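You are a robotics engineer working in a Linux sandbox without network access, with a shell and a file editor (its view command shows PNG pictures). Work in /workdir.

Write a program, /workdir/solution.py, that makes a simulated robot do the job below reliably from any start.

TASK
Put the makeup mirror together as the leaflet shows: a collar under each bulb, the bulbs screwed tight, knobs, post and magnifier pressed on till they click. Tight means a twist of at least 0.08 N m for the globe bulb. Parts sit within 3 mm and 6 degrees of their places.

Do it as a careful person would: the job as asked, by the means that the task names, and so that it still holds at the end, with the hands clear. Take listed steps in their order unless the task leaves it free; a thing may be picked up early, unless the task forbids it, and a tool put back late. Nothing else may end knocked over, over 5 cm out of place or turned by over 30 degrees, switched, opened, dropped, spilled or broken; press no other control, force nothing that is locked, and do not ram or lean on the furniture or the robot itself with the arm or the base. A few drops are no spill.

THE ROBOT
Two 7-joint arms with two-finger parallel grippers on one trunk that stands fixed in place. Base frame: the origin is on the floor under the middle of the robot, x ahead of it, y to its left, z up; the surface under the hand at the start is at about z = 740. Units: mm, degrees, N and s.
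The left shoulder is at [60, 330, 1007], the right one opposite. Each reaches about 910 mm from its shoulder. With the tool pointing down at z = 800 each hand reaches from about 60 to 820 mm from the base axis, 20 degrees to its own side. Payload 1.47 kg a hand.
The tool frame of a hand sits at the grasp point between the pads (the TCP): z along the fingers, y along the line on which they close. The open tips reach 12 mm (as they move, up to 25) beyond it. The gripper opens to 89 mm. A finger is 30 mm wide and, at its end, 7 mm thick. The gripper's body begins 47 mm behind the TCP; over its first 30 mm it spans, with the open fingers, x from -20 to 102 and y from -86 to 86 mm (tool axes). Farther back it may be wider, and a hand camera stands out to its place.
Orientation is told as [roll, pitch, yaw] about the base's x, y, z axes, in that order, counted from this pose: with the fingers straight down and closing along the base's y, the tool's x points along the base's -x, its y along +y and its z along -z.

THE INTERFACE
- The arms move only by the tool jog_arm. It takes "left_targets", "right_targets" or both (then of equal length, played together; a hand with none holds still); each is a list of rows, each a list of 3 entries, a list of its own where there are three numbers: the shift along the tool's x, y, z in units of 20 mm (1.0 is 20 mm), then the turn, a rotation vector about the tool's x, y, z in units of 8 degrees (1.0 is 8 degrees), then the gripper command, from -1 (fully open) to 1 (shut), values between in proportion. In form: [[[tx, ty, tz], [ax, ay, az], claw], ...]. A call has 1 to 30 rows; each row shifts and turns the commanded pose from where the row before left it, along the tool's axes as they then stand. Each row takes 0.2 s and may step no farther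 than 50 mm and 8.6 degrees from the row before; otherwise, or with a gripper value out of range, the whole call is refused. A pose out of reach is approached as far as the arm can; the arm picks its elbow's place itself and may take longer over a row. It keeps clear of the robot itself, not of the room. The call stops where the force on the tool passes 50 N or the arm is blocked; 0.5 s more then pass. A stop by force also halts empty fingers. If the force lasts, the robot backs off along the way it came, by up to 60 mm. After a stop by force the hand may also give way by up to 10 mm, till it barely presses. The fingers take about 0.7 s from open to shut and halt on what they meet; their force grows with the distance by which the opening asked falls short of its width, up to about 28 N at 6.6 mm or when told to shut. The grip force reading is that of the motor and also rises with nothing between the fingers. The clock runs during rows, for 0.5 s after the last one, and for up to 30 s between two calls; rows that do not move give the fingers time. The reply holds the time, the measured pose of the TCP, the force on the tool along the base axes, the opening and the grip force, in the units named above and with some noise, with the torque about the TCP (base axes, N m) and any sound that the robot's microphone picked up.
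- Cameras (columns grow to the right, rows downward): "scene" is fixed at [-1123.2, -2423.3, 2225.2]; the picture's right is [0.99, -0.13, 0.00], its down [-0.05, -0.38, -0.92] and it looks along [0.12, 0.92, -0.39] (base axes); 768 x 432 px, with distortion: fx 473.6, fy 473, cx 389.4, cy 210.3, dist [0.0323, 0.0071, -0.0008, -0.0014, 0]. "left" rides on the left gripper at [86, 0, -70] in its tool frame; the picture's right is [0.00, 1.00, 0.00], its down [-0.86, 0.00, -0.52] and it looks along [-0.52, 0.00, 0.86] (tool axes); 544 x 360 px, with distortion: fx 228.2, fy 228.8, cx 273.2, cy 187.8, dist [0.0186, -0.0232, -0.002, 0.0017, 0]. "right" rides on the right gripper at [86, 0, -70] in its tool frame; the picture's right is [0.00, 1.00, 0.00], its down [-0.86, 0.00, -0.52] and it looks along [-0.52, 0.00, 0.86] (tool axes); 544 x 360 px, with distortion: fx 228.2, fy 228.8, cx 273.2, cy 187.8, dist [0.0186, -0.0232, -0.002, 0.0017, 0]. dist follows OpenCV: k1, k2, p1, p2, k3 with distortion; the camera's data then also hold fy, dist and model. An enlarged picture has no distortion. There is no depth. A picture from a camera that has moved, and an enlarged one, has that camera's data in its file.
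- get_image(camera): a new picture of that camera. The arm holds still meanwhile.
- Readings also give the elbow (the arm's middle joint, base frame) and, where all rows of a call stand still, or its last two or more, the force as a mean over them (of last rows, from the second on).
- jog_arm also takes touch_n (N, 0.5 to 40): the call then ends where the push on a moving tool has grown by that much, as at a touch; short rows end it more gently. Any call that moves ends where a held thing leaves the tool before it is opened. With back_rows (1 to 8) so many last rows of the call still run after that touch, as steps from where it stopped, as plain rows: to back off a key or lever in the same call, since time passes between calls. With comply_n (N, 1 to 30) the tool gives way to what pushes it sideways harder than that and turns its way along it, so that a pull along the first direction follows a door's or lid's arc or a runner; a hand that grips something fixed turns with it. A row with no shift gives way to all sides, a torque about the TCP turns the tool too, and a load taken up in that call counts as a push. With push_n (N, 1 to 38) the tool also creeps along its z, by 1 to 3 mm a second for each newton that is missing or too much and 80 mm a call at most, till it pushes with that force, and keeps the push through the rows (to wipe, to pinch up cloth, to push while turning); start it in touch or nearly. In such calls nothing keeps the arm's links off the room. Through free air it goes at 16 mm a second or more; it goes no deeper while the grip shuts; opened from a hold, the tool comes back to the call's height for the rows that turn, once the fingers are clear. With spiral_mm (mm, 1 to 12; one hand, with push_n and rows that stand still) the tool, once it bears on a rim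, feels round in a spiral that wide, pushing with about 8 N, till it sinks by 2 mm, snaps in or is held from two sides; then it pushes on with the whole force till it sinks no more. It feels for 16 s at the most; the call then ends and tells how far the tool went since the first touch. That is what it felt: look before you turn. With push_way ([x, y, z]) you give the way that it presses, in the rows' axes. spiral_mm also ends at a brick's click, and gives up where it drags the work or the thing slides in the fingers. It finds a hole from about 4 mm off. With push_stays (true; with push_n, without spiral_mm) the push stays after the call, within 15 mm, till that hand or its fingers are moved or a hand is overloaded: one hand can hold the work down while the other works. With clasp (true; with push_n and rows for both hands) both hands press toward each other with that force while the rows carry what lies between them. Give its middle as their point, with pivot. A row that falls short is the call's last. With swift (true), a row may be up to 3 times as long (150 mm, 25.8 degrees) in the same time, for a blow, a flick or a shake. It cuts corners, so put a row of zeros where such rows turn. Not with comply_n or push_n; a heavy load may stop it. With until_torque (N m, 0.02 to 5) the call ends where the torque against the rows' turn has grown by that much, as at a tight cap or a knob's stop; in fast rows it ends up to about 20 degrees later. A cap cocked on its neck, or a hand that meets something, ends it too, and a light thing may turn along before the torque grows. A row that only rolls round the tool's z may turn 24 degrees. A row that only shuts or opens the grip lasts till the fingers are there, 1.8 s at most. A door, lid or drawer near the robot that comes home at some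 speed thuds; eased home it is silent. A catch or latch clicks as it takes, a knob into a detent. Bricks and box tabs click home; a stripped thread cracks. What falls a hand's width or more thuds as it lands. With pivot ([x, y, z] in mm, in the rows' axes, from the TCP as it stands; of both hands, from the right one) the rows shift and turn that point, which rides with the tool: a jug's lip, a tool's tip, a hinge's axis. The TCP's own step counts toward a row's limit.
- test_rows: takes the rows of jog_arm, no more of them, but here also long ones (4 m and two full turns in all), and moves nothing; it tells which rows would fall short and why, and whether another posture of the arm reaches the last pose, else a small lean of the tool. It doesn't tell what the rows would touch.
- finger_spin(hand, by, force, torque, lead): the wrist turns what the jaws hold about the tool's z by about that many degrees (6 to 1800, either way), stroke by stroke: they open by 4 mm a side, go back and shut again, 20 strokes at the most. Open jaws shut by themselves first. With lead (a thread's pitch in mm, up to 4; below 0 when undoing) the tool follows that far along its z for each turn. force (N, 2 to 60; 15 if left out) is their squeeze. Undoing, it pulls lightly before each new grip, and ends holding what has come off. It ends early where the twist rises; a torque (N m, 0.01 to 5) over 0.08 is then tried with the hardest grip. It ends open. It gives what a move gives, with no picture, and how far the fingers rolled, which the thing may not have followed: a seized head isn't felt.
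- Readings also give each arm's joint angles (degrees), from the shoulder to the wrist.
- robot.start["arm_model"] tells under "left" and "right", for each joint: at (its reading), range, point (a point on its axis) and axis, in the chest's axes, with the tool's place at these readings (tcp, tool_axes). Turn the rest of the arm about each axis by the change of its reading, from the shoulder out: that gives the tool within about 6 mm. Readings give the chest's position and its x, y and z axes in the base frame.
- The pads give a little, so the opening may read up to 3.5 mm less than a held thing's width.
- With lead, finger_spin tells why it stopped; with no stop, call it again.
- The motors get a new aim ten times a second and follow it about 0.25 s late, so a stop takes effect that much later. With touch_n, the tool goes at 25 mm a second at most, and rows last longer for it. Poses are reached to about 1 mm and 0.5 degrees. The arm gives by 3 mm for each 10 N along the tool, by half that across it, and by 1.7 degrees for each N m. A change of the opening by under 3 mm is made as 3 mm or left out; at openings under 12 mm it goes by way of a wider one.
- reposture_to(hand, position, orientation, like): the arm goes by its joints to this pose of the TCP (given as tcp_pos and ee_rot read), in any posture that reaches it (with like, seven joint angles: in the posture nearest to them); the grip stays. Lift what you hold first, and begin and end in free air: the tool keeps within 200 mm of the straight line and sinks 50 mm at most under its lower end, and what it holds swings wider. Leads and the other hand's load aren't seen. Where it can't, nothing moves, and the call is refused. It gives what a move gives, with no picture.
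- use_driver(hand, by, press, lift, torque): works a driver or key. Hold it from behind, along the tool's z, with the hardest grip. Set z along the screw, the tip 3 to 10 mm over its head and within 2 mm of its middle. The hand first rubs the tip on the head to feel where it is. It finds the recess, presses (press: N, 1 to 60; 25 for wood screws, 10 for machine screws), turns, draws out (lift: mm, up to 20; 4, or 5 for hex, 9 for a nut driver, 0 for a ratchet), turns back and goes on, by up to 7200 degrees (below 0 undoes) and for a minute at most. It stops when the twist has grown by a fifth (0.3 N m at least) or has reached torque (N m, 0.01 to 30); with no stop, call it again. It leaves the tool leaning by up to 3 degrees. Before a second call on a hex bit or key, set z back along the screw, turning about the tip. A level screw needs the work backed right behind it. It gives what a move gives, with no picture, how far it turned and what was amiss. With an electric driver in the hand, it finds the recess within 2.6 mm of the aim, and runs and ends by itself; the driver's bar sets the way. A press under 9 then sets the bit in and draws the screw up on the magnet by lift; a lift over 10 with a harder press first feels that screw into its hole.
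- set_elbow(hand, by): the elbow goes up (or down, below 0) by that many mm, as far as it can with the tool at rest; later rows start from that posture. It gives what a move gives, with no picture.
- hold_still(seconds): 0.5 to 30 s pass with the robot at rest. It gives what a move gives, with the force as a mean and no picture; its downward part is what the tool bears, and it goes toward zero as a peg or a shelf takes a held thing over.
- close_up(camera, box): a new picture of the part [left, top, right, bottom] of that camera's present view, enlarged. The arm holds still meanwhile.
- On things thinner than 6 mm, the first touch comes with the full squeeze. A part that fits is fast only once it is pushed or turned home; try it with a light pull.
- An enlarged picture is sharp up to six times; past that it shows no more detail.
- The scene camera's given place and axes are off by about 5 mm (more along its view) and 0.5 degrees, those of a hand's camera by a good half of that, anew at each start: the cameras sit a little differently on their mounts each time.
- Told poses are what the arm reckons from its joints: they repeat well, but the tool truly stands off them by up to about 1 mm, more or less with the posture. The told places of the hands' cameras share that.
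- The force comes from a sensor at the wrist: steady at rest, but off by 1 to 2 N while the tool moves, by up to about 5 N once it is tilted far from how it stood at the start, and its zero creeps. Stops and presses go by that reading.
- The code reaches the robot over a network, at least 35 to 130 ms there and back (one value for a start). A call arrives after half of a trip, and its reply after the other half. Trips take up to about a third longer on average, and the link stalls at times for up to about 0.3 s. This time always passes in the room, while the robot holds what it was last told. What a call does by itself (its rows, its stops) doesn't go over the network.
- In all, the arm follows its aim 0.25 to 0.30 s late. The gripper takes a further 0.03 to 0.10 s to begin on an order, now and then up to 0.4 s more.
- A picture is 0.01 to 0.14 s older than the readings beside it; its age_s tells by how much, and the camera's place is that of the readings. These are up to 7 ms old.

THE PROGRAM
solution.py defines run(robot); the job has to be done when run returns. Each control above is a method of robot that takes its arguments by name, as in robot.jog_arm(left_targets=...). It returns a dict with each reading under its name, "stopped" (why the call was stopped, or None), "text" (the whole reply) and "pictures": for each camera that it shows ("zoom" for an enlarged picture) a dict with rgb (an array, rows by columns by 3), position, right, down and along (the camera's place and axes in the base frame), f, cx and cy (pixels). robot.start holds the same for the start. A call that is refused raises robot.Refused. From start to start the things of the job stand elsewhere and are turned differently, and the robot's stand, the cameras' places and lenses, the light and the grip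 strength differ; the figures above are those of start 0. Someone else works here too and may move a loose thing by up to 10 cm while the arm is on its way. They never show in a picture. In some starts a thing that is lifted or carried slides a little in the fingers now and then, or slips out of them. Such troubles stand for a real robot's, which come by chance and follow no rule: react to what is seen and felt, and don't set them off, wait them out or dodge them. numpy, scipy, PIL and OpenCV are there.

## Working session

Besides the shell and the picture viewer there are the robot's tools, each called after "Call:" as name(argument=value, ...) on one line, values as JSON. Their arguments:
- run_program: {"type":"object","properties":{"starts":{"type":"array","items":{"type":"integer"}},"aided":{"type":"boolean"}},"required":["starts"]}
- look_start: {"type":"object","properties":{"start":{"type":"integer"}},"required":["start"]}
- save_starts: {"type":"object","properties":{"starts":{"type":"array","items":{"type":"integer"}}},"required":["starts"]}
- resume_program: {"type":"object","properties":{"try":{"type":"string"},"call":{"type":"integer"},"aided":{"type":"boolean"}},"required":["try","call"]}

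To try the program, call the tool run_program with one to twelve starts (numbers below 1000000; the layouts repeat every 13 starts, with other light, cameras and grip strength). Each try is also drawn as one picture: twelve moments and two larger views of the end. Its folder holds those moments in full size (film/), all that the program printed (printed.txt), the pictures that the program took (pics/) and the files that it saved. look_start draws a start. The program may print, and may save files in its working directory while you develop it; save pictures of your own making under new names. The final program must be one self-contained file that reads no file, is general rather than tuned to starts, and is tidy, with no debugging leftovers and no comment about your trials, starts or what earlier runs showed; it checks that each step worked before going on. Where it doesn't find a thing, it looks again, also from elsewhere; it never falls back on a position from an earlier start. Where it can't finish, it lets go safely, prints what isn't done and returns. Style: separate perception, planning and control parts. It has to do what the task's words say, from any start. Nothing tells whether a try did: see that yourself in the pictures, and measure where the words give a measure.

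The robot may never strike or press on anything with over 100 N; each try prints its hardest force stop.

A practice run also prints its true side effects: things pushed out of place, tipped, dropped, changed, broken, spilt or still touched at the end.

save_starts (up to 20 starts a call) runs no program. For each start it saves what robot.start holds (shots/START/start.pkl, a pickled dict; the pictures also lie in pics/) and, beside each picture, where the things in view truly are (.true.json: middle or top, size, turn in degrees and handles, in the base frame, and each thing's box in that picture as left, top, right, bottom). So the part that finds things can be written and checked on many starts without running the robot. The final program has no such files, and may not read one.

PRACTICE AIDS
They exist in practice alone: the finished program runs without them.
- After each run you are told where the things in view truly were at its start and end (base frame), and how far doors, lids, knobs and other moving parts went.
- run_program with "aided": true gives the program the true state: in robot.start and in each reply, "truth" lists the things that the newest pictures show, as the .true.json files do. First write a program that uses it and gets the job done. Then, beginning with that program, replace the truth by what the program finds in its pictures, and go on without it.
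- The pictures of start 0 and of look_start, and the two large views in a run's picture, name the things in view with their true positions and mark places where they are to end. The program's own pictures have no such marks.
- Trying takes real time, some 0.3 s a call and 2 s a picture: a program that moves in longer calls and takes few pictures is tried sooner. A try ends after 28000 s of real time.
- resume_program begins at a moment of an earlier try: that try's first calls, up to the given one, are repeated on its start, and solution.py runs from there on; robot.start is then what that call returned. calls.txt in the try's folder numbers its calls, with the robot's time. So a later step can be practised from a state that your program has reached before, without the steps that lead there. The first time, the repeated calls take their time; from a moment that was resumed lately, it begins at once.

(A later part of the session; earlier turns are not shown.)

```bash
cd /workdir; cat dev/src/42_job.py
```

```text
class Job:
    """Works through the seats in the leaflet's order, and looks afresh whenever a step goes wrong."""
    STATIONS = {'right': [((x, y, 1060), (x, y, 745)) for x, y in
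                          ((400, -430), (560, -430), (720, -430), (720, -130), (560, -130), (400, -130))],
                'left': [((x, 130, 1060), (x, 130, 745)) for x in (400, 560, 720)] +
                        [((x, 200, 1080), (x + 15, 400, 745)) for x in (700, 570, 420)]}
    STATION_SHIFTS = ((0, 0, 0), (-45, -50, 0), (25, 45, -20), (-30, 40, 20))
    PATIENCE = 5

    def __init__(self, robot):
        start = robot.start
        if 'arm_model' not in start: start = dict(start, arm_model=pickle.load(open('/workdir/shots/0/start.pkl', 'rb'))['arm_model'])  # DBG
        self.body, self.scene = Body(robot), Scene()
        self.planner = Planner(self.scene, {hand: Kinematics(start['arm_model'][hand], np.array(start['chest position']))
                                            for hand in HANDS})
        self.arms = {hand: Arm(self.body, hand, self.planner) for hand in HANDS}
        self.eyes = {hand: Eye(arm) for hand, arm in self.arms.items()}
        self.surveys, self.stale, self.last_move = 0, True, None

    def run(self):
        while seat := self.next_seat():
            self.last_move = None
            note('== call', self.body.__dict__.get('calls', 0), seat.kind.name, seat.at, 'survey' if self.stale else 'secure' if seat.thing else 'bring')  # DBG
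            try:
                if self.stale:
                    self.survey()
                elif seat.thing:
                    self.secure(seat)
                else:
                    self.bring(seat)
            except (Trouble, self.body.robot.Refused) as trouble:
                print(f'{seat.kind.name}: {trouble}')
                note('TROUBLE', trouble); self.nt = getattr(self, 'nt', 0) + 1  # DBG
                pickle.dump(dict(room=self.scene.room[::1].astype(np.int16), table=(self.scene.table.low, self.scene.table.high), poses={k: (getattr(self.scene, k).p, getattr(self.scene, k).R) for k in ('mat', 'mirror', 'tray', 'holder') if getattr(self.scene, k)}, things=[(t.kind.name, t.pose.p, t.pose.R) for t in self.scene.things], joints={h: a.reading('joint angles') for h, a in self.arms.items()}, move=self.last_move and (self.last_move.hand, self.last_move.tool.p, self.last_move.tool.R, self.last_move.joints)), open(f'trouble{self.nt}.pkl', 'wb'))  # DBG
                if self.nt >= 6 or time.time() - _T0 > 4500: print('DEV STOP'); return  # DBG
                seat.setbacks += 1
                self.recover()
        self.finish()

    def next_seat(self):
        """The earliest step that can still be done; within a step, the seats far from the arms come first."""
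        def order(seat):
            shoulders = [kinematics.shoulder for kinematics in self.planner.kinematics.values()]
            reach = np.linalg.norm(self.scene.place(seat).p - shoulders, axis=1).min() if self.scene.mirror else 0
            return LEAFLET_ORDER.index(seat.kind), seat.thing is None, int(seat.setbacks), -reach

        if self.scene.mirror is None and self.surveys >= self.PATIENCE:
            return None
        return min((seat for seat in self.scene.seats if not seat.done and seat.setbacks < self.PATIENCE and
                    (seat.below is None or seat.below.done)), key=order, default=None)

    def recover(self):
        """Put down what is held, and distrust what was known of the table."""
        self.stale = True
        if self.last_move:
            self.planner.failures.append((self.last_move.hand, self.last_move.tool))
        for arm in self.arms.values():
            if arm.tool.p[2] < FACE_Z + 100:
                arm.rise(40)
            if arm.load:
                self.let_go(arm)

    def finish(self):
        for hand in HANDS:
            with suppress(Trouble):
                self.park(hand)
        undone = Counter(seat.kind.name for seat in self.scene.seats if not seat.done)
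        if undone:
            print('Not done:', ', '.join(f'{count} x {name}' for name, count in undone.items()))
        else:
            print('The mirror is put together.')

    # Moving about and looking

    def park(self, hand):
        arm = self.arms[hand]
        if arm.tool.gap(PARKING[hand])[0] > 10:
            move = self.planner.reach(hand, PARKING[hand])
            arm.travel(move.tool, move.joints)

    def go(self, move, height=HOVER):
        """Bring a hand over the pose of a move, with the other hand out of the way."""
        expect(move and np.isfinite(move.cost), 'no way was found to get at it')
        self.park(HANDS[move.hand == 'left'])
        arm, self.last_move = self.arms[move.hand], move
        arm.travel(move.tool.shifted(height * UP), move.joints)
        if not arm.load:
            arm.set_opening(move.opening)
        return arm, self.eyes[move.hand]

    def survey(self):
        """Look over the whole table, each time from somewhat different stations."""
        shift, pictures = np.array(self.STATION_SHIFTS[self.surveys % len(self.STATION_SHIFTS)]), []
        self.surveys += 1
        for hand, stations in self.STATIONS.items():
            eye = self.eyes[hand]
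            for place, target in stations:
                with suppress(Trouble):
                    self.go(self.planner.look(hand, eye.mount, place + shift, target + shift * [1, 1, 0]), 0)
                    pictures.append((eye, eye.take('get_image')))
                    eye.calibrate()
        expect(pictures, 'the hands cannot look over the table')
        if not self.scene.mirror and self.scene.find_mirror(Survey([eye.view(picture) for eye, picture in pictures])):
            for hand in HANDS:
                with suppress(Trouble):
                    self.true_up(hand)
        survey = Survey([eye.view(picture) for eye, picture in pictures])
        pickle.dump([(v.hand, v.rgb, v.tool.p, v.tool.R, v.camera.p, v.camera.R, v.focal, v.centre, v.dist) for v in survey.views], open(f'survey{self.surveys}.pkl', 'wb'))  # DBG
        pickle.dump({h: (e.told.p, e.told.R, e.mount.p, e.mount.R) for h, e in self.eyes.items()}, open('mounts.pkl', 'wb'))  # DBG
        expect(self.scene.update(survey, self.look_closer), 'the mirror was not found')
        note('survey: mirror', self.scene.mirror.p, 'missing', {k.name: self.scene.missing(k) for k in LEAFLET_ORDER if self.scene.missing(k)})  # DBG
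        self.stale = False

    def true_up(self, hand):
        """Refine the tilt of a hand's camera by spinning the hand over the nearest socket."""
        shoulder, eye, views = self.planner.kinematics[hand].shoulder, self.eyes[hand], []
        socket = min((self.scene.mirror @ Pose(at) for at in SOCKETS), key=lambda s: np.linalg.norm(s.p - shoulder))
        for heading in -80, 0, 80:
            self.go(self.planner.reach(hand, Pose(socket.p + 190 * UP, turn(UP, heading) @ FORWARD)), 0)
            views.append(eye.zoom(socket(SOCKET.middle), 25))
        eye.mount = true_mount(views, socket)

    def look_closer(self, point):
        """An enlarged view of a point, if a hand can get one."""
        moves = [self.planner.look(hand, eye.mount, point + [x, y, 250], point) for hand, eye in self.eyes.items()
                 for x, y in ((0, 0), (-90, -math.copysign(110, point[1])))]
        with suppress(Trouble):
            return [self.go(min(moves, key=lambda move: move.cost), 0)[1].zoom(point, 50)]
        return []

    def sight(self, seat, arm):
        """The exact place of a seat, seen from where the hand hovers or, if need be, from beside that."""
        scene, eye, hover = self.scene, self.eyes[arm.hand], arm.tool

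        def marks_from(tool):
            return scene.marks_in_sight(seat, eye.outlook(tool), arm.held(tool))

        def doubt(tool):
            return -min(0.75, sum(share for _, at, share in marks_from(tool) if not at[:2].any()))

        for tool in sorted(self.planner.sidesteps(hover, arm.outline()), key=doubt)[:3]:
            if tool is not hover or arm.tool.gap(hover)[0] > 5:
                arm.jog(tool)
            marks = marks_from(arm.tool)
            views = [eye.zoom(scene.place(seat)(at + shape.middle), shape.radius + 12) for shape, at, _ in marks]
            if place := marks and scene.sight(seat, marks, views, arm.held(arm.tool)):
                return place
        raise Trouble('the seat is not where it was')

    # Carrying

    def bring(self, seat):
        """Carry a part to its seat, or to a place from which it can be taken better."""
        scene = self.scene
        things = scene.loose(seat.kind)
        expect(things, 'none was found')
        strays = [thing for thing in things if np.linalg.norm((thing.waist - scene.place(seat).p)[:2]) < 40]
        leg = self.planner.carry(seat.kind, scene.place(seat), strays or things)
        if leg.take: note(' plan', leg.take.hand, leg.cost, 'final' if leg.final else 'STAGE', leg.thing.waist, angle(leg.thing.pose.axis, UP), 'tilt', angle(leg.take.tool.axis, -UP), angle(leg.put.tool.axis, -UP), 'grip', leg.grip([0, 0, seat.kind.waist]), 'open', leg.take.opening)  # DBG
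        if arm := self.take(leg):
            self.deliver(seat, arm, leg)
        else:
            seat.setbacks += 0.25

    def deliver(self, seat, arm, leg):
        """Put the held part where the plan says, and plan anew if it sits otherwise in the hand."""
        for attempt in range(5):
            self.go(leg.put)
            self.check_grip(arm)
            place = self.sight(seat, arm) if leg.final else leg.goal
            distance, turned = aligned(leg.put.tool, arm.load.grip, place).gap(leg.put.tool)
            if turned > 6 or distance > 8:
                leg = self.planner.carry_on(leg.thing, arm.hand, arm.load.grip, self.scene.place(seat))
                note(' replan', distance, turned, leg.cost, leg.final)  # DBG
            elif not leg.final:
                seat.setbacks += 0.5
                self.put_down(arm, leg)
                return
            elif self.insert(arm, leg, place, attempt):
                seat.thing = self.release(arm, leg.put.opening)
                felt = place.inverse()(seat.thing.pose.p)[2]
                seat.done = min(felt, self.inspect(seat, arm, place)) < 1 and seat.kind is COLLARS
                return
        raise Trouble('it does not go into its seat')

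    def take(self, leg):
        """Pick a part up; gives the arm, or None if the part lies so differently that the plan is void."""
        arm, eye = self.go(leg.take)
        thing, kind = leg.thing, leg.thing.kind
        fit = self.scene.recognise(kind, thing.waist[:2], [eye.zoom(thing.waist, 0.8 * kind.width + 18)], thing)
        note('  take', fit.score, fit.share, fit.pose.p - thing.pose.p, angle(fit.pose.axis, thing.pose.axis), fit.pose([0, 0, kind.waist]))  # DBG
        if fit.score < Scene.FOUND:
            self.scene.forget(thing)
            raise Trouble('it is not where it was seen')
        thing.pose, tool = fit.pose, aligned(leg.take.tool, leg.grip, fit.pose)
        distance, turned = tool.gap(leg.take.tool)
        if distance > 5 or turned > 10:
            return None
        with arm.retreating():
            arm.lower(tool.shifted(20 * approach(tool)), tool.shifted(8 * approach(tool)))
            arm.settle(tool.shifted(8 * approach(tool)), 0.7)
            arm.feel(tool)
            expect(arm.tool.gap(tool)[0] < 2.5, 'the fingers do not get round it')
            arm.set_opening(0)
            note('  shut', arm.opening, arm.tool.p - tool.p, arm.reading('contact_force'))  # DBG
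            if not -4 < arm.opening - span(kind, leg.grip) < 2.5:
                arm.set_opening(leg.take.opening)
                raise Trouble('the fingers did not take it properly')
            grip = arm.tool.inverse() @ thing.pose
            arm.load = Load(thing, grip.shifted([0, leg.grip.p[1] - grip.p[1], 0]), replace(leg.take, tool=tool))
            self.scene.forget(thing)
        return arm

    def check_grip(self, arm):
        """Make sure that the part is still in the hand, and measure how it sits there."""
        load, eye = arm.load, self.eyes[arm.hand]
        kind = load.thing.kind
        expect(arm.opening > 3, 'it slipped out of the fingers')
        view = eye.zoom(arm.part([0, 0, kind.shape.high / 2]), max(kind.shape.radius, kind.shape.high / 2) + 10)
        fit = find_grip(kind, load.grip, view.placed(Pose(), eye.mount, arm.opening))
        expect(fit.score > 0.3, 'it cannot be made out in the hand')
        load.grip = fit.pose

    def insert(self, arm, leg, place, attempt):
        """Lower the held part into its seat, feeling round the aim if need be; False if it doesn't go in."""
        kind, grip = leg.thing.kind, arm.load.grip

        def over(height, offset):
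            return aligned(leg.put.tool, grip, place.shifted(offset + height * place.axis))

        def height():
            return (arm.part.p - place.p) @ place.axis

        offsets = [np.zeros(3)] + [(0.9 + 0.3 * attempt) * leaning(90, 45 * attempt + a) for a in range(0, 360, 90)]
        arm.jog(over(HOVER, 0))
        arm.lower(over(kind.meets + 4, 0))
        for offset in offsets:
            arm.settle(over(kind.meets + 2, offset), 0.6, grip.p)
            idle = arm.reading('contact_force')
            note('  aim', offset, 'err', arm.part.p - over(kind.meets + 2, offset)(grip.p))  # DBG
            arm.feel(over(-1, offset))
            note('  felt', height(), arm.part.p - place.p)  # DBG
            before = np.inf
            while kind.holds - 0.5 < height() < before - 0.7:
                before = height()
                arm.push(7, -place.axis, idle)
                note('  pushed', height(), arm.part.p - place.p)  # DBG
            expect(arm.opening > 3, 'it slipped out of the fingers')
            if height() < max(kind.holds + 1, kind.meets / 2):
                return True
            arm.rise(kind.meets + 3 - height())
        arm.rise(HOVER - kind.meets)
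        return False

    def release(self, arm, opening):
        """Open the fingers and draw the hand back; gives the thing, which is part of the scene again."""
        thing = Thing(arm.load.thing.kind, arm.part)
        arm.set_opening(opening)
        arm.load = None
        self.scene.things.append(thing)
        arm.jog(arm.tool.shifted(20 * approach(arm.tool)), arm.tool.shifted(HOVER * UP), step=10)
        return thing

    def put_down(self, arm, leg):
        """Lower the held part till it touches the table, and leave it there."""
        tool = aligned(leg.put.tool, arm.load.grip, leg.goal)
        arm.feel(tool.shifted(12 * UP), force=4.5, step=4)
        arm.feel(tool.shifted(-3 * UP))
        self.release(arm, leg.put.opening)

    def let_go(self, arm):
        """Get rid of a held part gently: on a free spot, else where it came from, else right below."""
        thing, grip, take = arm.load.thing, arm.load.grip, arm.load.take
        arm.stay(2)
        if arm.opening < 3:
            arm.load = None
            return None
        for leg in self.planner.set_down(thing, arm.hand, grip), Leg(goal=thing.pose, put=take):
            with suppress(Trouble):
                self.go(leg.put)
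                return self.put_down(arm, leg)
        arm.feel(arm.tool.shifted((TABLE_Z - arm.part.p[2]) * UP), step=3)
        self.release(arm, take.opening)

    # Making fast

    def inspect(self, seat, arm, place=None):
        """See that a part stands in its seat, unless it is hidden; gives its height over its final place."""
        scene, thing = self.scene, seat.thing
        place = place or scene.place(seat)
        fit = scene.seated(seat, place, self.eyes[arm.hand].zoom(thing.waist, seat.kind.shape.radius + 20))
        local = place.inverse() @ fit.pose
        note('  inspect', seat.kind.name, fit.score, fit.share, local.p, angle(local.axis, UP))  # DBG
        if fit.share > 0.35:
            thing.pose = scene.place(seat) @ local
            if fit.score < Scene.FOUND or not scene.stands_in(thing, seat):
                scene.forget(thing)
                raise Trouble('it does not stand in its seat')
        return scene.place(seat).inverse()(thing.pose.p)[2]

    def secure(self, seat):
        if seat.kind is BULBS:
            self.screw(seat)
        else:
            self.press(seat)
        seat.done, seat.thing.pose = True, self.scene.place(seat)

    def press(self, seat):
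        """Press a part home with the tips of the shut fingers, harder and harder till it clicks."""
        move = self.planner.press(seat.thing)
        arm, _ = self.go(move)
        self.inspect(seat, arm)
        clicks, down = self.body.clicks, -self.scene.mirror.axis
        with arm.retreating():
            arm.lower(move.tool.shifted(6 * UP))
            idle = arm.reading('contact_force')
            expect(arm.feel(move.tool.shifted(-6 * UP)), 'it is not there to be pressed')
            note('  press touch', arm.tool.p - move.tool.p, angle(move.tool.axis, -UP))  # DBG
            for force in (10,) if seat.kind is COLLARS else (15, 27, 38):
                if self.body.clicks == clicks:
                    arm.push(force, down, idle)
            if self.body.clicks == clicks and seat.kind is not COLLARS:
                arm.rise(3)
                arm.feel(arm.tool.shifted(22 * down), force=40, step=0.8)
        if self.body.clicks == clicks:
            expect(self.inspect(seat, arm) < 1.8, 'it does not go home')

    def screw(self, seat):
        """Screw a bulb in, stroke by stroke, till it is tight."""
        move, stroke = self.planner.screw(seat.thing, self.scene.place(seat))
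        note(' screw plan', move.hand, move.cost, stroke, angle(move.tool.axis, -UP) if move.hand else 0)  # DBG
        arm, _ = self.go(move)
        grip = move.tool.inverse() @ self.scene.place(seat)
        height = max(self.inspect(seat, arm), 0)
        place, total = self.scene.place(seat), 0

        def at(turned, height):
            return place.shifted(height * place.axis) @ Pose(R=turn(UP, -turned)) @ grip.inverse()

        with arm.retreating(move.opening):
            arm.lower(at(0, height))
            for _ in range(math.ceil(BULB_TURNS * 360 / stroke)):
                arm.settle(at(0, height), 0.7, grip([0, 0, BULBS.waist]))
                idle = arm.reading('ft_torque')
                arm.set_opening(0)
                expect(-4 < arm.opening - BULBS.width < 2.5, 'the fingers did not take it properly')
                f0 = arm.reading('contact_force')  # DBG
                angles = np.linspace(0, stroke, math.ceil(stroke / 7.6) + 1)
                stopped = arm.jog(*(at(a, height - BULB_LEAD * a / 360) for a in angles[1:]), until_torque=1.2 * TIGHT)
                turned = arm.tool.gap(at(0, height))[1]
                note('  stroke', turned, height, f0, arm.reading('contact_force'), arm.reading('ft_torque') - idle, arm.opening, bool(stopped))  # DBG
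                total += turned
                if stopped and self.tighten(arm, place, idle):
                    break
                height = max(height - BULB_LEAD * turned / 360, 0)
                arm.set_opening(move.opening)
                arm.jog(*(at(a, height) for a in angles[1:][angles[1:] < turned - 1][::-1]), at(0, height))
            else:
                raise Trouble('it does not get tight')
        expect(self.inspect(seat, arm) < 2.5 or total > 2.5 * 360, 'it is stuck before it is home')

    @staticmethod
    def tighten(arm, place, idle):
        """Turn on degree by degree; True once the bulb resists with well over the twist that is asked for."""
        for step in range(35):
            arm.jog(arm.tool.turned(turn(place.axis, -1), place.p))
            twist = (arm.reading('ft_torque') - idle) @ place.axis
            note('  tighten', twist, arm.reading('contact_force'))  # DBG
            if twist > 3 * TIGHT or (step > 1 and twist < TIGHT / 2):
                break
        return twist > 3 * TIGHT


def run(robot):
    Job(robot).run()
```

```bash
cd /workdir; cat dev/src/30_kinematics.py dev/src/32_space.py dev/src/34_planner.py
```

```text
# ------------------------------------------------------------------ planning

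class Kinematics:
    """Closed-form kinematics of one arm; its joints turn about z, y, z, y, z, y, z in turn."""
    LAST_JOINT = np.radians(np.arange(-168, 169, 8.))

    def __init__(self, model, chest):
        R, shift, points, axes = np.eye(3), np.zeros(3), [], []
        for point, axis, reading in zip(np.array(model['point']), np.array(model['axis']), model['at']):
            points.append(R @ point + shift)
            axes.append(R @ axis)
            undo = turn(axis, -reading)
            shift, R = shift + R @ (point - undo @ point), R @ undo
        flat = np.array([1., 0., 1.])
        self.shoulder = points[1] + chest
        self.upper, self.fore = (points[3] - points[1]) * flat, (points[5] - points[3]) * flat
        self.hand = (R @ model['tcp'] + shift - points[5]) * flat
        self.flange = np.round(R @ np.array(model['tool_axes']).T)
        self.sign = np.round(np.sum(axes, 1))
        self.low, self.high = np.array(model['range'], float).T

    def forward(self, joints):
        """The tool's pose, the elbow and the wrist."""
        a = np.moveaxis(np.radians(joints * self.sign), -1, 0)
        upper = about(2, a[0]) @ about(1, a[1]) @ about(2, a[2])
        fore = upper @ about(1, a[3])
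        hand = fore @ about(2, a[4]) @ about(1, a[5])
        elbow = self.shoulder + upper @ self.upper
        wrist = elbow + fore @ self.fore
        return Pose(wrist + hand @ self.hand, hand @ about(2, a[6]) @ self.flange), elbow, wrist

    def postures(self, tools):
        """Postures for an array of tool poses, indexed (pose, choice): joints (NaN if none), elbows and wrists."""
        hand = (tools.R @ self.flange.T)[:, None] @ about(2, -self.LAST_JOINT)
        wrist = tools.p[:, None] - hand @ self.hand
        span = wrist - self.shoulder
        upper, fore = np.linalg.norm(self.upper), np.linalg.norm(self.fore)
        straight = math.atan2(*self.upper[::2]) - math.atan2(*self.fore[::2])
        joints, elbows = [], []
        with np.errstate(invalid='ignore'):
            a4 = straight + np.arccos(((span * span).sum(-1) - upper ** 2 - fore ** 2) / (2 * upper * fore))
            in_fore, in_hand = about(1, -a4) @ self.upper + self.fore, rotate(back(hand), span)
            bend = np.arccos(in_fore[..., 2] / np.hypot(in_hand[..., 0], in_hand[..., 2]))
            for side in (1, -1):
                a6 = side * bend - np.arctan2(in_hand[..., 0], in_hand[..., 2])
                R = hand @ about(1, -a6)
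                d = rotate(back(R), span) * np.sign(in_fore[..., :1])
                a5 = np.arctan2(-d[..., 1], d[..., 0])
                R = R @ about(2, -a5) @ about(1, -a4)
                s = np.where(R[..., 2, 0] > 0, -1, 1)
                a1, a3 = np.arctan2(s * R[..., 1, 2], s * R[..., 0, 2]), np.arctan2(s * R[..., 2, 1], -s * R[..., 2, 0])
                a2, a7 = s * np.arccos(np.clip(R[..., 2, 2], -1, 1)), np.broadcast_to(self.LAST_JOINT, a1.shape)
                joints.append(np.stack([a1, a2, a3, a4, a5, a6, a7], -1))
                elbows.append(self.shoulder + R @ self.upper)
        joints = (np.degrees(np.concatenate(joints, 1)) * self.sign + 180) % 360 - 180
        return joints, np.concatenate(elbows, 1), np.concatenate([wrist, wrist], 1)

    def strain(self, joints):
        """How awkward postures are: near a limit, twisted or stretched. Infinite where they can't be used."""
        room = np.minimum(joints - self.low, self.high - joints)
        cost = (np.maximum(0, 22 - room) ** 2).sum(-1) / 150 + (np.maximum(0, 62 - joints[..., 3]) / 12) ** 2
        cost += ((joints[..., [0, 2, 4]] / [140, 60, 80]) ** 2).sum(-1)
        return np.where((room.min(-1) > 5) & (joints[..., 3] > 38), cost, np.inf)


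class Space:
    """The heights of all that stands round the robot, widened by several margins."""
    GRID = Grid(1., (-50, -880), (1020, 800))
    MARGINS = {6: 0., 3: 0.5, 1: 1.6, 0: 5.}     # what it costs if the fingers keep no more than this to the side
    BODY, LINK = 9, 70

    def __init__(self, scene, shoulders, without=None):
        self.heights = scene.room.copy()
        for shoulder in shoulders:
            self.add(Box([-65, -65, 0], [65, 65, 40]), Pose(shoulder))
        for shape, pose in scene.solids(without):
            self.add(shape, pose)
        self.widened = {m: cv2.dilate(self.heights, self.GRID.disc(m)) for m in (*self.MARGINS, self.BODY)}
        self.widened[self.LINK] = cv2.dilate(self.heights, np.ones((2 * self.LINK + 31,) * 2, np.uint8))

    def add(self, shape, pose):
        if isinstance(shape, Box):
            top = pose(shape.skin(1e4))
            corners = cv2.convexHull(np.stack(self.GRID.index(top)[::-1], -1).astype(np.int32))
            covered = cv2.fillConvexPoly(np.zeros_like(self.heights), corners, float(pose.p[2] + shape.high[2]))
            np.maximum(self.heights, covered, out=self.heights)
        else:
            skin = pose(shape.skin(0.7))
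            np.maximum.at(self.heights, self.GRID.index(skin), skin[:, 2])

    def clearance(self, poses, points, margin):
        """How far the points, carried to each of the poses, stay above whatever lies within the margin of them."""
        frames = np.dstack([poses.R, poses.p - [*self.GRID.low, 0]]).astype(np.float32)
        points = np.c_[points, np.ones(len(points))].T.astype(np.float32)
        gaps = np.zeros(len(frames))
        for batch in batches(len(frames), 200):
            x, y, z = np.ascontiguousarray(frames[batch].swapaxes(0, 1)) @ points
            below = cv2.remap(self.widened[margin], y, x, cv2.INTER_NEAREST, borderMode=cv2.BORDER_REPLICATE)
            gaps[batch] = (z - below).min(1)
        return gaps

    def hand_cost(self, tools, opening):
        """The risk of having the hand at each of these poses; infinite where it would touch something."""
        corners, fingers, rest = hand_points(round(opening))
        cost = np.full(len(tools.p), np.inf)
        fit = np.flatnonzero(self.clearance(tools, corners, 0) > 0.8)
        fit = fit[self.clearance(tools[fit], rest, self.BODY) > 5]
        for margin, risk in reversed(self.MARGINS.items()):
            fit = fit[self.clearance(tools[fit], fingers, margin) > 0.8]
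            cost[fit] = risk
        return cost

    def links_cost(self, elbows, wrists):
        """The risk of having the elbow, forearm and wrist there."""
        points = np.nan_to_num(np.stack([elbows, (elbows + wrists) / 2, wrists], -2))
        clearance = (points[..., 2] - self.widened[self.LINK][self.GRID.index(points)]).min(-1) - self.LINK
        return np.where(clearance > 0, np.maximum(0, 1 - clearance / 40), np.inf)


SPINS = np.arange(0, 360, 15)
HOVER = 55.
FORWARD = turn(UP, 180) @ TOOL_DOWN
PARKING = {'left': Pose([270, 260, 1080], FORWARD), 'right': Pose([270, -300, 1080], FORWARD)}


@dataclass
class Move:
    """A pose for a hand to work at, and the posture in which the arm hovers over it."""
    hand: str
    tool: Pose
    joints: np.ndarray
    opening: float
    cost: float


@dataclass
class Ratings:
    """The cost of each (place, grip, spin) for one hand."""
    hand: str
    tools: Pose
    cost: np.ndarray
    joints: np.ndarray
    openings: np.ndarray

    def move(self, index):
        return Move(self.hand, self.tools[index], self.joints[index], self.openings[index], self.cost[index])

    def best(self, place, grip):
        return self.move((place, grip, self.cost[place, grip].argmin()))


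@dataclass
class Leg:
    """One carry: which thing is taken how, and where it is put."""
    cost: float = np.inf
    thing: Thing = None
    grip: Pose = None
    take: Move = None
    goal: Pose = None
    put: Move = None
    final: bool = False

    def __lt__(self, other):
        return self.cost < other.cost


@dataclass
class Offer:
    """The grips at which one hand can have one thing, what each costs, and how the thing is taken."""
    thing: Thing
    hand: str
    grips: Pose
    costs: np.ndarray
    takes: Ratings = None

    def leg(self, places, puts, chosen=slice(None), onward=0.):
        """The cheapest carry to one of the places, which `puts` rates for the chosen grips."""
        totals = puts.cost.min(-1) + self.costs[chosen] + onward
        place, column = np.unravel_index(totals.argmin(), totals.shape)
        grip = np.arange(len(self.costs))[chosen][column]
        return Leg(totals.min(), self.thing, self.grips[grip], self.takes and self.takes.best(0, grip), places[place],
                   puts.best(place, column))


def pitched(pitch, skew=0):
    """How a part is turned in the hand: upright at pitch 0, its foot toward the camera above 0."""
    return turn([0, 1, 0], pitch) @ turn([1, 0, 0], 180 + skew)


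@lru_cache(maxsize=None)
def grips_of(kind):
    """The poses in the hand at which a part may be held by its waist, and the risk of each."""
    tip = tip_depth(kind.width)
    patch = np.array([(x, 0, z) for x in (-3, 0, 3) for z in np.linspace(-5, 5, 11)])
    asides = {BULBS: (0, -5, 5), POSTS: (0, -1.5, 1.5, -3, 3, -6, 6, -9, 9, -12.5, 12.5)}.get(kind, (0, -9, 9))
    grips, risks = [], []
    for pitch in range(-120, 121, 10):
        skews = (0, -20, 20, -35, 35) if kind is BULBS and abs(pitch) > 30 else (0,)
        for skew, (rank, depth), aside in product(skews, enumerate(kind.depths), asides):
            waist = Pose([aside, 0, tip - depth], pitched(pitch, skew))
            contact = waist(patch)
            cover = np.mean((contact[:, 2] < tip) & (np.abs(contact[:, 0]) < 15))
            hidden = kind in (BULBS, POSTS) and pitch < -5
            if cover > 0.45:
                grips.append(waist @ Pose([0, 0, -kind.waist]))
                risks.append(2.5 * (1 - cover) + 0.25 * rank + 0.04 * abs(aside) + abs(skew) / 15 + hidden)
    return Pose.stack(grips), np.array(risks)


@lru_cache(maxsize=None)
def end_grips_of(kind):
    """The same for a lying part that is taken by its two ends."""
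    tip, centred = tip_depth(kind.shape.high), Pose(-kind.shape.middle)
    choices = list(product((-90, 90), enumerate(kind.depths[:2]), (0, -4, 4, -8, 8, -11, 11)))
    grips = [Pose([aside, 0, tip - depth], pitched(0, skew)) @ centred for skew, (_, depth), aside in choices]
    return Pose.stack(grips), np.array([2 + 0.5 * rank + 0.08 * abs(aside) for _, (rank, _), aside in choices])


def span(kind, grip):
    """How far a part that is held at this grip keeps the fingers apart."""
    return kind.shape.high if abs(grip.axis[1]) > 0.9 else kind.width


def levelled(pose):
    """The same place and axis, spun so that the y axis is level."""
    side = np.cross(UP, pose.axis)
    side = unit(side if np.linalg.norm(side) > 0.05 else np.cross(pose.axis, [1., 0., 0.]))
    return Pose(pose.p, np.c_[np.cross(side, pose.axis), side, pose.axis])


def approach(tools):
    """The steepest way along which open fingers pass a part on both sides."""
    closing = tools.R[..., 1]
    return unit(UP - closing * closing[..., 2:])


def aligned(tool, grip, goal):
    """The pose nearest to `tool` that brings a part held at `grip` to the goal."""
    part = tool @ grip
    return tool.turned(swing(part.axis, goal.axis), part.p).shifted(goal.p - part.p)


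class Planner:
    """Chooses hands, grips, postures and ways."""
    RESTAGING = 3.

    def __init__(self, scene, kinematics):
        self.scene, self.kinematics = scene, kinematics
        self.failures = []

    def space(self, without=None):
        return Space(self.scene, [k.shoulder for k in self.kinematics.values()], without)

    def postures(self, space, hand, tools, lift=0.):
        """For each tool pose the least cost of the arm, there and lifted, and the lifted posture."""
        kinematics = self.kinematics[hand]
        joints, elbows, wrists = kinematics.postures(tools)
        cost = kinematics.strain(joints) + space.links_cost(elbows, wrists)
        if lift:
            joints = kinematics.postures(tools.shifted(lift * UP))[0]
            cost = np.maximum(cost, kinematics.strain(joints))
        parked = PARKING[HANDS[hand == 'left']].p
        cost[np.linalg.norm((wrists - parked) * [1, 1, 0.3], axis=-1) < 230] = np.inf
        best = np.arange(len(cost)), cost.argmin(1)
        return cost[best], joints[best]

    def rate(self, space, hand, places, grips, width, slacks=((14, 0.), (7, 0.8))):
        """Rate the hand holding a part at each place, with each grip and at each spin about the part's axis."""
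        frames = Pose.stack([levelled(place) for place in places])[:, None, None] @ Pose.spins(SPINS)
        tools = frames @ grips.inverse()[None, :, None]
        tilt = np.degrees(np.arccos(np.clip(-tools.R[..., 2, 2], -1, 1)))
        roll = np.degrees(np.arcsin(np.abs(np.clip(tools.R[..., 2, 1], -1, 1))))
        reach = np.linalg.norm(tools.p - 247 * tools.axis - self.kinematics[hand].shoulder, axis=-1)
        cost = np.where((tilt < 68) & (roll < 32) & (reach < 725), (tilt / 35) ** 2 + (roll / 14) ** 2, np.inf)
        joints, openings = np.zeros(cost.shape + (7,)), np.zeros(cost.shape)
        live = np.isfinite(cost)
        cost[live] += 0.4 * space.hand_cost(tools[live], width)
        live = np.isfinite(cost)
        risks = np.array([space.hand_cost(tools[live], width + slack) + extra for slack, extra in slacks])
        cost[live] += risks.min(0)
        openings[live] = width + np.array(slacks)[risks.argmin(0), 0]
        live = np.isfinite(cost) & (roll > 6)
        cost[live] += space.hand_cost(tools[live].shifted(20 * approach(tools[live])), width + slacks[-1][0])
        live = np.argwhere(np.isfinite(cost))
        for batch in batches(len(live), 400):
            some = tuple(live[batch].T)
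            strain, joints[some] = self.postures(space, hand, tools[some], HOVER)
            cost[some] += 0.5 * strain
        for failed_hand, failed in self.failures:
            distance, turned = tools.gap(failed)
            cost += 2.5 * ((distance < 40) & (turned < 25) & (failed_hand == hand))
        return Ratings(hand, tools, cost, joints, openings)

    def rate_seat(self, space, hand, kind, seat, grips):
        """Rate putting a part in its seat, which the fingers need not follow quite to the end."""
        ratings = self.rate(space, hand, [seat.shifted(kind.holds * UP), seat], grips, kind.width)
        ratings.cost[0] += 0.6
        return ratings

    def carry(self, kind, seat, things):
        """The best first leg of bringing one of these things to a seat."""
        offers = []
        for thing in things:
            space, lying = self.space(without=thing), kind in (KNOBS, POSTS) and angle(thing.pose.axis, UP) > 60
            for hand, (grips, risks) in product(HANDS, [grips_of(kind)] + lying * [end_grips_of(kind)]):
                takes = self.rate(space, hand, [thing.pose], grips, span(kind, grips[0]))
                offers.append(Offer(thing, hand, grips, takes.cost[0].min(-1) + risks, takes))
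        return self.choose(kind, seat, offers)

    def carry_on(self, thing, hand, grip, seat):
        """The best place for a thing that is held already."""
        return self.choose(thing.kind, seat, [Offer(thing, hand, Pose.stack([grip]), np.zeros(1))])

    def choose(self, kind, seat, offers):
        """Go straight to the seat if that is easy; else weigh it against setting the thing down on the way."""
        space, grips, best = self.space(), grips_of(kind)[0], Leg()
        ends = {hand: self.rate_seat(space, hand, kind, seat, grips) for hand in HANDS}
        for offer in offers:
            puts = ends[offer.hand] if offer.grips is grips else self.rate_seat(space, offer.hand, kind, seat, offer.grips)
            best = min(best, replace(offer.leg([seat, seat], puts), final=True))
        offers = sorted((offer for offer in offers if np.isfinite(offer.costs.min())), key=lambda o: o.costs.min())
        to_go = {hand: puts.cost.min((0, 2)) for hand, puts in ends.items()}
        for rank, rest in enumerate(kind.rests):
            places, toll = self.rest_places(space, kind, *rest), self.RESTAGING + 2 * rank
            if not offers or not places or best.cost < offers[0].costs.min() + toll + 2.5:
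                break
            onward = toll + np.min([self.retake_costs(space, hand, kind, places, to_go[hand]) for hand in HANDS], 0)
            for offer in offers[:2]:
                few = self.few(space, kind, places[0], offer.grips, offer.costs)
                puts = self.rate(space, offer.hand, places, offer.grips[few], span(kind, offer.grips[0]))
                best = min(best, offer.leg(places, puts, few, onward[:, None]))
            for hand in HANDS if best.cost > 4 * self.RESTAGING and rest != kind.rests[-1] else ():
                puts = self.rate(space, hand, [places[onward.argmin()]], grips, kind.width)
                to_go[hand] = np.minimum(to_go[hand], puts.cost.min((0, 2)) + onward.min())
        return best

    def retake_costs(self, space, hand, kind, places, to_go):
        """What it costs to take a part from each place and finish, given what finishing costs with each grip."""
        grips, risks = grips_of(kind)
        few = self.few(space, kind, places[0], grips, to_go + risks)
        return (self.rate(space, hand, places, grips[few], kind.width).cost.min(-1) + (to_go + risks)[few]).min(1)

    def set_down(self, thing, hand, grip):
        """The easiest place on the table for a thing that is held."""
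        space, best = self.space(), Leg()
        places = [place for rest in thing.kind.rests for place in self.rest_places(space, thing.kind, *rest)]
        if places:
            puts = self.rate(space, hand, places, Pose.stack([grip]), span(thing.kind, grip))
            i = puts.cost.min(-1).argmin()
            best = Leg(puts.cost.min(), thing, grip, None, places[i], puts.best(i, 0))
        return best

    @staticmethod
    def few(space, kind, place, grips, costs):
        """Of the grips that leave the hand room at a resting place, the cheapest one of each of a few pitches."""
        order = np.argsort(costs)[:np.isfinite(costs).sum()]
        room = [space.hand_cost(levelled(place) @ Pose(R=turn(UP, spin)) @ grips[order].inverse(), span(kind, grips[0]))
                for spin in (0, 90, 180, 270)]
        order = np.r_[order[np.isfinite(room).any(0)], costs.argmin()]
        first = np.unique(np.round(grips.axis[order], 2) + 0., axis=0, return_index=True)[1]
        return order[np.sort(first)[:7]]

    def rest_places(self, space, kind, tilt, height):
        """Poses on free, flat table at which a part can be set down and taken again."""
        xy = np.mgrid[300:720:20, -400:400:20].reshape(2, -1).T
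        spots = np.c_[xy, self.scene.floor(np.c_[xy, np.zeros(len(xy))])]
        disc = np.array([r * leaning(90, a) for r in (0, 15, 30, 45, 60) for a in range(0, 360, 20)])
        around = spots[:, None] + disc
        free = (np.abs(space.widened[6][space.GRID.index(around)] - spots[:, 2:]) < 1).all(1) & (spots[:, 2] <= MAT_Z)
        free &= self.scene.table.covers(self.scene.mat.inverse()(around)).all(1)
        chosen = []
        for spot in sorted(spots[free], key=lambda s: math.hypot(s[0] - 420, s[1])):
            if len(chosen) < 8 and all(np.linalg.norm(spot - other) > 70 for other in chosen):
                chosen.append(spot)
        return [resting(kind, spot + height * UP, leaning(tilt, heading))
                for spot in chosen for heading in range(0, 360 if tilt else 1, 30)]

    def press(self, thing):
        """How to press on the top of a part with the tips of the shut fingers."""
        pitches = np.arange(-30, 31, 10)
        tips = Pose.stack([Pose([15 * np.sign(pitch), 0, tip_depth(0)], pitched(pitch)) for pitch in pitches])
        top, space = thing.pose @ Pose([0, 0, thing.kind.shape.high]), self.space(without=thing)
        moves = []
        for hand in HANDS:
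            ratings = self.rate(space, hand, [top.shifted(4 * UP)], tips, 0, slacks=((0, 0.),))
            ratings.cost += np.abs(pitches)[:, None] / 8
            moves += [ratings.best(0, i) for i in range(len(pitches))]
        move = min(moves, key=lambda m: m.cost)
        return replace(move, tool=move.tool.shifted(-4 * UP))

    def screw(self, bulb, seat):
        """Where to grip a bulb, were it seated, for clockwise strokes; and how long a stroke is."""
        waist = Pose([0, 0, tip_depth(BULBS.width) - BULBS.depths[0]])
        grips = Pose.stack([waist @ Pose(R=pitched(pitch)) @ Pose([0, 0, -BULBS.waist]) for pitch in range(-40, 41, 10)])
        space, best, stroke = self.space(without=bulb), Move(None, None, None, 0, np.inf), 0
        for hand in HANDS:
            ratings = self.rate(space, hand, [seat], grips, BULBS.width, slacks=((12, 0.),))
            cost, joints = ratings.cost[0], ratings.joints[0, ..., 3:]
            smooth = np.abs(np.roll(joints, 1, 1) - joints).max(-1) < 60
            for steps in 11, 8, 6, 4, 2:
                passed = np.array([np.roll(cost, i, 1) for i in range(steps + 1)])
                totals = (passed.mean(0) + passed.max(0)) / 2 + 8 / steps
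                totals[~np.all([np.roll(smooth, i, 1) for i in range(steps)], 0)] = np.inf
                grip, spin = np.unravel_index(totals.argmin(), totals.shape)
                if totals[grip, spin] < best.cost:
                    best = replace(ratings.move((0, grip, spin)), cost=totals[grip, spin])
                    stroke = steps * SPINS[1]
        return best, stroke

    def look(self, hand, mount, eye, target):
        """A pose at which the hand's camera is at `eye` and looks at the target."""
        headings, tools = np.array([0, -30, 30, -60, 60, -90, 90]), []
        for heading in headings:
            R = turn(UP, heading) @ FORWARD
            R = swing(R @ mount.axis, np.subtract(target, eye)) @ R
            tools.append(Pose(eye - R @ mount.p, R))
        tools, space = Pose.stack(tools), self.space()
        cost, joints = self.postures(space, hand, tools)
        cost += np.abs(headings) / 15 + space.hand_cost(tools, OPEN)
        return Move(hand, tools[cost.argmin()], joints[cost.argmin()], OPEN, cost.min())

    def reach(self, hand, tool):
        """The move that brings the open hand to a pose in free air."""
        tools, space = Pose.stack([tool]), self.space()
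        cost, joints = self.postures(space, hand, tools)
        return Move(hand, tool, joints[0], OPEN, cost[0] + space.hand_cost(tools, OPEN)[0])

    def sidesteps(self, tool, body):
        """A pose, and free ones near it from which the camera looks past the fingers differently."""
        way = unit(np.cross(tool.R[:, 1], UP))
        steps = [tool.shifted(far * way + high * UP) for far, high in ((30, 5), (50, 20), (0, 40), (-30, 20))]
        room = self.space().clearance(Pose.stack(steps), body, Space.BODY)
        return [tool] + [step for step, gap in zip(steps, room) if gap > 8]

    def waypoints(self, space, hand, start, end):
        """Postures in free air that may help on the way between two postures."""
        kinematics, stops = self.kinematics[hand], []
        for joints in start, end, (start + end) / 2:
            tool = kinematics.forward(joints)[0]
            inward = unit((kinematics.shoulder - tool.p) * [1, 1, 0])
            upright = swing(tool.axis, -UP) @ tool.R
            tools = [tool.shifted(rise * UP + back_off * inward) for rise, back_off in ((60, 0), (120, 50), (200, 130))]
            tools += [Pose(tools[-1].p, upright), Pose([430, 0.45 * kinematics.shoulder[1], 990], upright)]
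            for options in kinematics.postures(Pose.stack(tools))[0]:
                change = np.abs(options - joints).sum(1) / 30 + kinematics.strain(options)
                stops += [options[np.nanargmin(change)]] if np.isfinite(change).any() else []
        homes = Pose.stack([Pose([x, kinematics.shoulder[1] * share, 1020], FORWARD)
                            for x, share in ((450, 0.4), (350, 0.7))])
        return stops + [joints for cost, joints in zip(*self.postures(space, hand, homes)) if np.isfinite(cost)]

    def routes(self, hand, start, end, body):
        """Free ways between two postures, shortest first, as the postures to pass; `body` outlines the hand."""
        kinematics, space = self.kinematics[hand], self.space()
        stops = [start, end] + self.waypoints(space, hand, start, end)
        lengths = np.abs(np.array(stops)[:, None] - stops).max(-1) + 30

        @lru_cache(maxsize=None)
        def free(a, b):
            steps = int(lengths[a, b] / 2)
            tools, elbows, wrists = kinematics.forward(np.linspace(stops[a], stops[b], steps))
            room = np.c_[np.minimum(space.clearance(tools, body, space.BODY) - 18, 0),
                         np.where(np.isfinite(space.links_cost(elbows, wrists)), 0, -100)]
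            bearable = np.minimum(room[0] * (a == 0), room[-1] * (b == 1)) - 2
            stray = np.linalg.norm(tools.p - np.linspace(tools.p[0], tools.p[-1], steps), axis=1)
            return (room >= bearable).all() and stray.max() < 170 and tools.p[:, 2].min() > tools.p[[0, -1], 2].min() - 40

        ways = [(0, *via, 1) for count in range(4) for via in permutations(range(2, len(stops)), count)]
        for way in sorted(ways, key=lambda w: lengths[w[:-1], w[1:]].sum()):
            if all(free(a, b) for a, b in zip(way, way[1:])):
                yield [stops[i] for i in way[1:-1]]
```

```bash
cd /workdir; echo 57; sed -n 362,372p runs/015_start57/log.txt | cut -c1-260; sed -n 390,396p runs/015_start57/log.txt | cut -c1-200; grep -v cand runs/015_start57/log.txt | sed -n '/\[42[0-9][0-9]\]/,$p' | grep -v REFUSED | cut -c1-220 | tail -40; echo 60; sed -n 268,286p runs/015_start60/log.txt | cut -c1-260;  sed -n 450,460p runs/015_start60/log.txt | cut -c1-260
```

```text
57
[3977]   tighten 0.15 [0.5 0.7 0.8]
[3981]   tighten 0.14 [0.5 0.7 0.7]
[3985]   tighten 0.15 [0.4 0.7 0.8]
[3990]   tighten 0.14 [0.6 0.8 0.7]
[3994]   tighten 0.51 [0.2 0.4 0.8]
[4001]   inspect bulb 0.74 0.95 [ 0.02 -0.05 -0.08] 0.85
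[4001] == call 702 bulb [-120.    82.     0.5] bring
[4005]  plan left 6.22 final [618.23 330.75 768.8 ] 90.21 tilt 51.83 39.67 grip [-5.    0.   20.15] open 54.00
[4018]   travel left 1 [606.72 324.64 839.96] err 0.42 1.95
[4021]   take 0.75 1.00 [-0.78  0.1   0.02] 0.92 [617.76 330.57 769.32]
[4032]   shut 40.00 [ 0.85 -0.7   0.46] [0.4 0.8 0.8]
[4073]   travel left 0 [606.45 324.5  840.64] err 0.75 1.85
[4095] == call 719 bulb [-120.   -82.     0.5] survey
[4105]   travel left 1 [ 270.  260. 1080.] err 0.33 0.30
[4110]   travel right 0 [ 385.98 -385.69  933.47] err 0.42 2.50
[4119]   travel right 0 [ 545.98 -385.69  933.47] err 0.75 0.83
[4125]   travel right 0 [ 705.98 -385.69  933.47] err 0.61 0.70
[4133]   travel right 0 [705.98 -85.69 933.47] err 0.38 0.51
[4262]   travel left 1 [808.09 254.41 836.42] err 0.24 1.97
[4263]   take 0.76 0.97 [-0.89 -2.99  0.01] 4.98 [812.39 253.76 768.87]
[4276]   shut 39.20 [-0.05 -0.38 -0.03] [0.4 0.9 1. ]
[4299]   travel left 1 [362.25  -3.9  827.36] err 0.32 1.16
[4300]   grip bulb 0.67 [-0.04  0.1   0.03] 0.57 loose 0.67 [-0.01 -0.    0.12] 0.43
[4323] == call 782 bulb [-120.   -82.     0.5] bring
[4325]  plan left 2.32 final [360.57  -0.47 759.92] 70.22 tilt 40.22 29.33 grip [ 0.    0.   13.15] open 54.00
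[4338]   travel left 1 [356.33   6.9  824.96] err 0.27 0.59
[4339]   take 0.75 1.00 [ 2.82  1.33 -0.07] 5.11 [366.67   2.46 760.07]
[4339] == call 786 bulb [-120.    82.     0.5] bring
[4341]  plan left 2.30 final [366.67   2.46 760.07] 69.89 tilt 39.89 29.43 grip [ 0.    0.   13.15] open 54.00
[4350]   travel left 0 [363.17  10.13 825.16] err 0.24 0.47
[4351]   take 0.76 1.00 [-0.27  0.09  0.  ] 0.44 [366.63   2.57 760.28]
[4364]   shut 39.20 [0.38 0.48 0.48] [0.5 1.  0.7]
[4379] TROUBLE the arm finds no way
[4395]   travel left 0 [363.22  10.22 825.42] err 0.18 3.13
[4417] == call 801 bulb [-120.   -82.     0.5] survey
[4425]   travel left 0 [ 270.  260. 1080.] err 0.32 0.17
[4430]   travel right 0 [ 330.98 -390.69  973.47] err 0.32 0.48
[4438]   travel right 0 [ 490.98 -390.69  973.47] err 0.41 0.33
[4444]   travel right 0 [ 650.98 -390.69  973.47] err 0.44 7.46
[4450]   travel right 0 [650.98 -90.69 973.47] err 0.82 0.71
[4457]   travel right 0 [490.98 -90.69 973.47] err 0.58 1.05
[4463]   travel right 0 [330.98 -90.69 973.47] err 0.53 1.16
[4470]   travel right 0 [ 270. -300. 1080.] err 0.83 0.33
[4476]   travel left 0 [331.73 170.42 969.27] err 0.23 0.20
[4485]   travel left 0 [491.73 170.42 969.27] err 0.48 0.73
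[4491]   travel left 0 [651.73 170.42 969.27] err 0.33 1.00
[4498]   travel left 0 [ 636.25  299.94 1005.17] err 0.61 3.97
[4506]   travel left 0 [ 506.25  299.94 1005.17] err 0.10 0.29
[4513]   travel left 0 [ 356.25  299.94 1005.17] err 0.24 0.85
[4518] find_mirror 0.56810695 0.49 [585.45 -44.2  774.12]
[4520] holder [(0.66, 770, array([ 534., -251.])), (0.14, 811, array([708.,  63.])), (0.1, 1684, array([ 583., -194.])), (0.11, 1026, array([ 698., -216.])), (0.08, 1237, array([ 655., -209.])), (0.17, 975, array([662., 
[4520] survey: mirror [585.45 -44.2  774.12] missing {}
[4520] == call 842 bulb [-120.   -82.     0.5] bring
[4522]  plan left 2.38 final [366.71   2.66 759.84] 69.98 tilt 39.98 30.21 grip [ 0.    0.   13.15] open 54.00
[4542]   travel left 0 [363.25  10.36 824.92] err 0.46 0.70
[4546]   take 0.75 1.00 [1.09 0.07 0.17] 0.63 [367.49   2.49 760.25]
[4561]   shut 39.20 [0.34 0.21 0.02] [0.1 0.7 0.8]
[4592] TROUBLE the arm finds no way
60
[2863]   tighten 0.14 [-0.2 -0.1 -0.1]
[2867]   tighten 0.14 [ 0.1 -0.3 -0.2]
[2871]   tighten 0.14 [ 0.1 -0.1 -0.5]
[2875]   tighten 0.14 [ 0.1  0.  -0.6]
[2879]   tighten 0.26 [ 0.  -0.2 -0.7]
[2885]   inspect bulb 0.87 0.94 [ 0.01 -0.09 -0.32] 1.19
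[2885] == call 534 bulb [-120.     0.     0.5] bring
[2887]  plan left 5.85 final [463.11  38.57 757.56] 93.37 tilt 33.37 60.20 grip [-5.    0.   20.15] open 54.00
[2897]   travel right 0 [ 270. -300. 1080.] err 0.22 0.60
[2904]   travel left 0 [460.91  45.12 832.14] err 0.49 1.00
[2905]   take 0.76 1.00 [ 1.   -1.39  0.04] 4.86 [463.73  37.11 761.06]
[2905] == call 539 bulb [-120.     0.     0.5] bring
[2908]  plan left 4.79 final [463.73  37.11 761.06] 88.54 tilt 38.54 50.20 grip [-5.    0.   17.15] open 54.00
[2919]   STOPPED reposture_to stopped (left hand): the arm was blocked; the commanded pose is now the measured one
[2919] TROUBLE the arm was stopped on its way
[2921] == call 542 bulb [120.    0.    0.5] survey
[2930]   travel left 1 [ 270.  260. 1080.] err 0.30 0.28
[2936]   travel right 0 [ 316.83 -476.72  956.27] err 0.46 2.22
[2945]   travel right 0 [ 476.83 -476.72  956.27] err 0.71 0.58
[4738]   travel left 0 [420.2   -2.13 828.21] err 0.46 1.33
[4740]   grip bulb 0.51 [0.18 0.32 0.06] 0.85 loose 0.66 [-1.23  0.38  1.83] 2.08
[4762] == call 895 bulb [-120.     0.     0.5] bring
[4763]  plan left 3.54 final [419.93   0.43 760.09] 89.97 tilt 49.97 39.97 grip [ 0.    0.   13.15] open 54.00
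[4776]   travel left 2 [414.96   9.19 823.54] err 0.28 0.45
[4778]   take 0.76 1.00 [-10.46  -3.52  -0.06] 1.20 [409.34  -3.18 760.88]
[4778] == call 900 bulb [-120.     0.     0.5] bring
[4780]  plan left 3.43 final [409.34  -3.18 760.88] 88.79 tilt 48.79 39.97 grip [ 0.    0.   13.15] open 54.00
[4786]   travel left 0 [404.43   5.41 824.54] err 0.56 0.30
[4787]   take 0.78 1.00 [-0.01  0.02 -0.  ] 0.31 [409.19  -3.24 760.74]
[4801]   shut 39.20 [ 0.28 -0.45 -0.17] [ 0.7 -1.3 -0.2]
```

```bash
cd /workdir; sed -n 700,722p runs/015_start57/calls.txt | cut -c1-330; echo; sed -n 785,803p runs/015_start57/calls.txt | cut -c1-330; echo; tail -14 runs/015_start57/calls.txt | cut -c1-330; echo;  tail -14 runs/015_start60/calls.txt | cut -c1-330
```

```text
700 1356.2 s jog_arm
701 1357.7 s jog_arm
702 1357.9 s close_up
703 1363.7 s reposture_to
704 1366.0 s reposture_to
705 1367.2 s hold_still
706 1368.2 s jog_arm
707 1368.5 s close_up
708 1372.3 s jog_arm
709 1374.3 s jog_arm
710 1376.1 s jog_arm
711 1377.5 s jog_arm
712 1380.3 s reposture_to
713 1383.1 s jog_arm
714 1388.1 s reposture_to
715 1389.4 s hold_still
716 1392.4 s jog_arm
717 1395.5 s jog_arm
718 1396.7 s jog_arm
719 1398.7 s jog_arm
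720 1401.6 s reposture_to
721 1403.8 s reposture_to
722 1405.1 s hold_still

785 1526.5 s hold_still
786 1526.7 s close_up
787 1531.3 s reposture_to
788 1532.5 s hold_still
789 1532.8 s close_up
790 1536.5 s jog_arm
791 1538.5 s jog_arm
792 1540.3 s jog_arm
793 1541.7 s jog_arm
794 1546.0 s jog_arm
795 1547.2 s jog_arm
796 1549.0 s reposture_to
797 1550.3 s hold_still
798 1553.3 s jog_arm
799 1556.2 s jog_arm
800 1557.8 s jog_arm
801 1560.0 s jog_arm
802 1563.5 s reposture_to
803 1564.8 s hold_still

839 1611.0 s get_image
840 1613.0 s reposture_to
841 1614.2 s hold_still
842 1614.5 s get_image
843 1625.5 s reposture_to
844 1626.7 s hold_still
845 1628.1 s jog_arm
846 1628.3 s close_up
847 1632.1 s jog_arm
848 1634.2 s jog_arm
849 1635.9 s jog_arm
850 1637.3 s jog_arm
851 1639.9 s reposture_to
852 1642.5 s reposture_to

897 1655.5 s reposture_to
898 1656.8 s reposture_to
899 1658.1 s hold_still
900 1658.6 s close_up
901 1661.9 s reposture_to
902 1663.2 s hold_still
903 1663.4 s close_up
904 1667.2 s jog_arm
905 1668.2 s jog_arm
906 1670.2 s jog_arm
907 1671.9 s jog_arm
908 1673.3 s jog_arm
909 1674.8 s reposture_to
910 1677.7 s reposture_to
```

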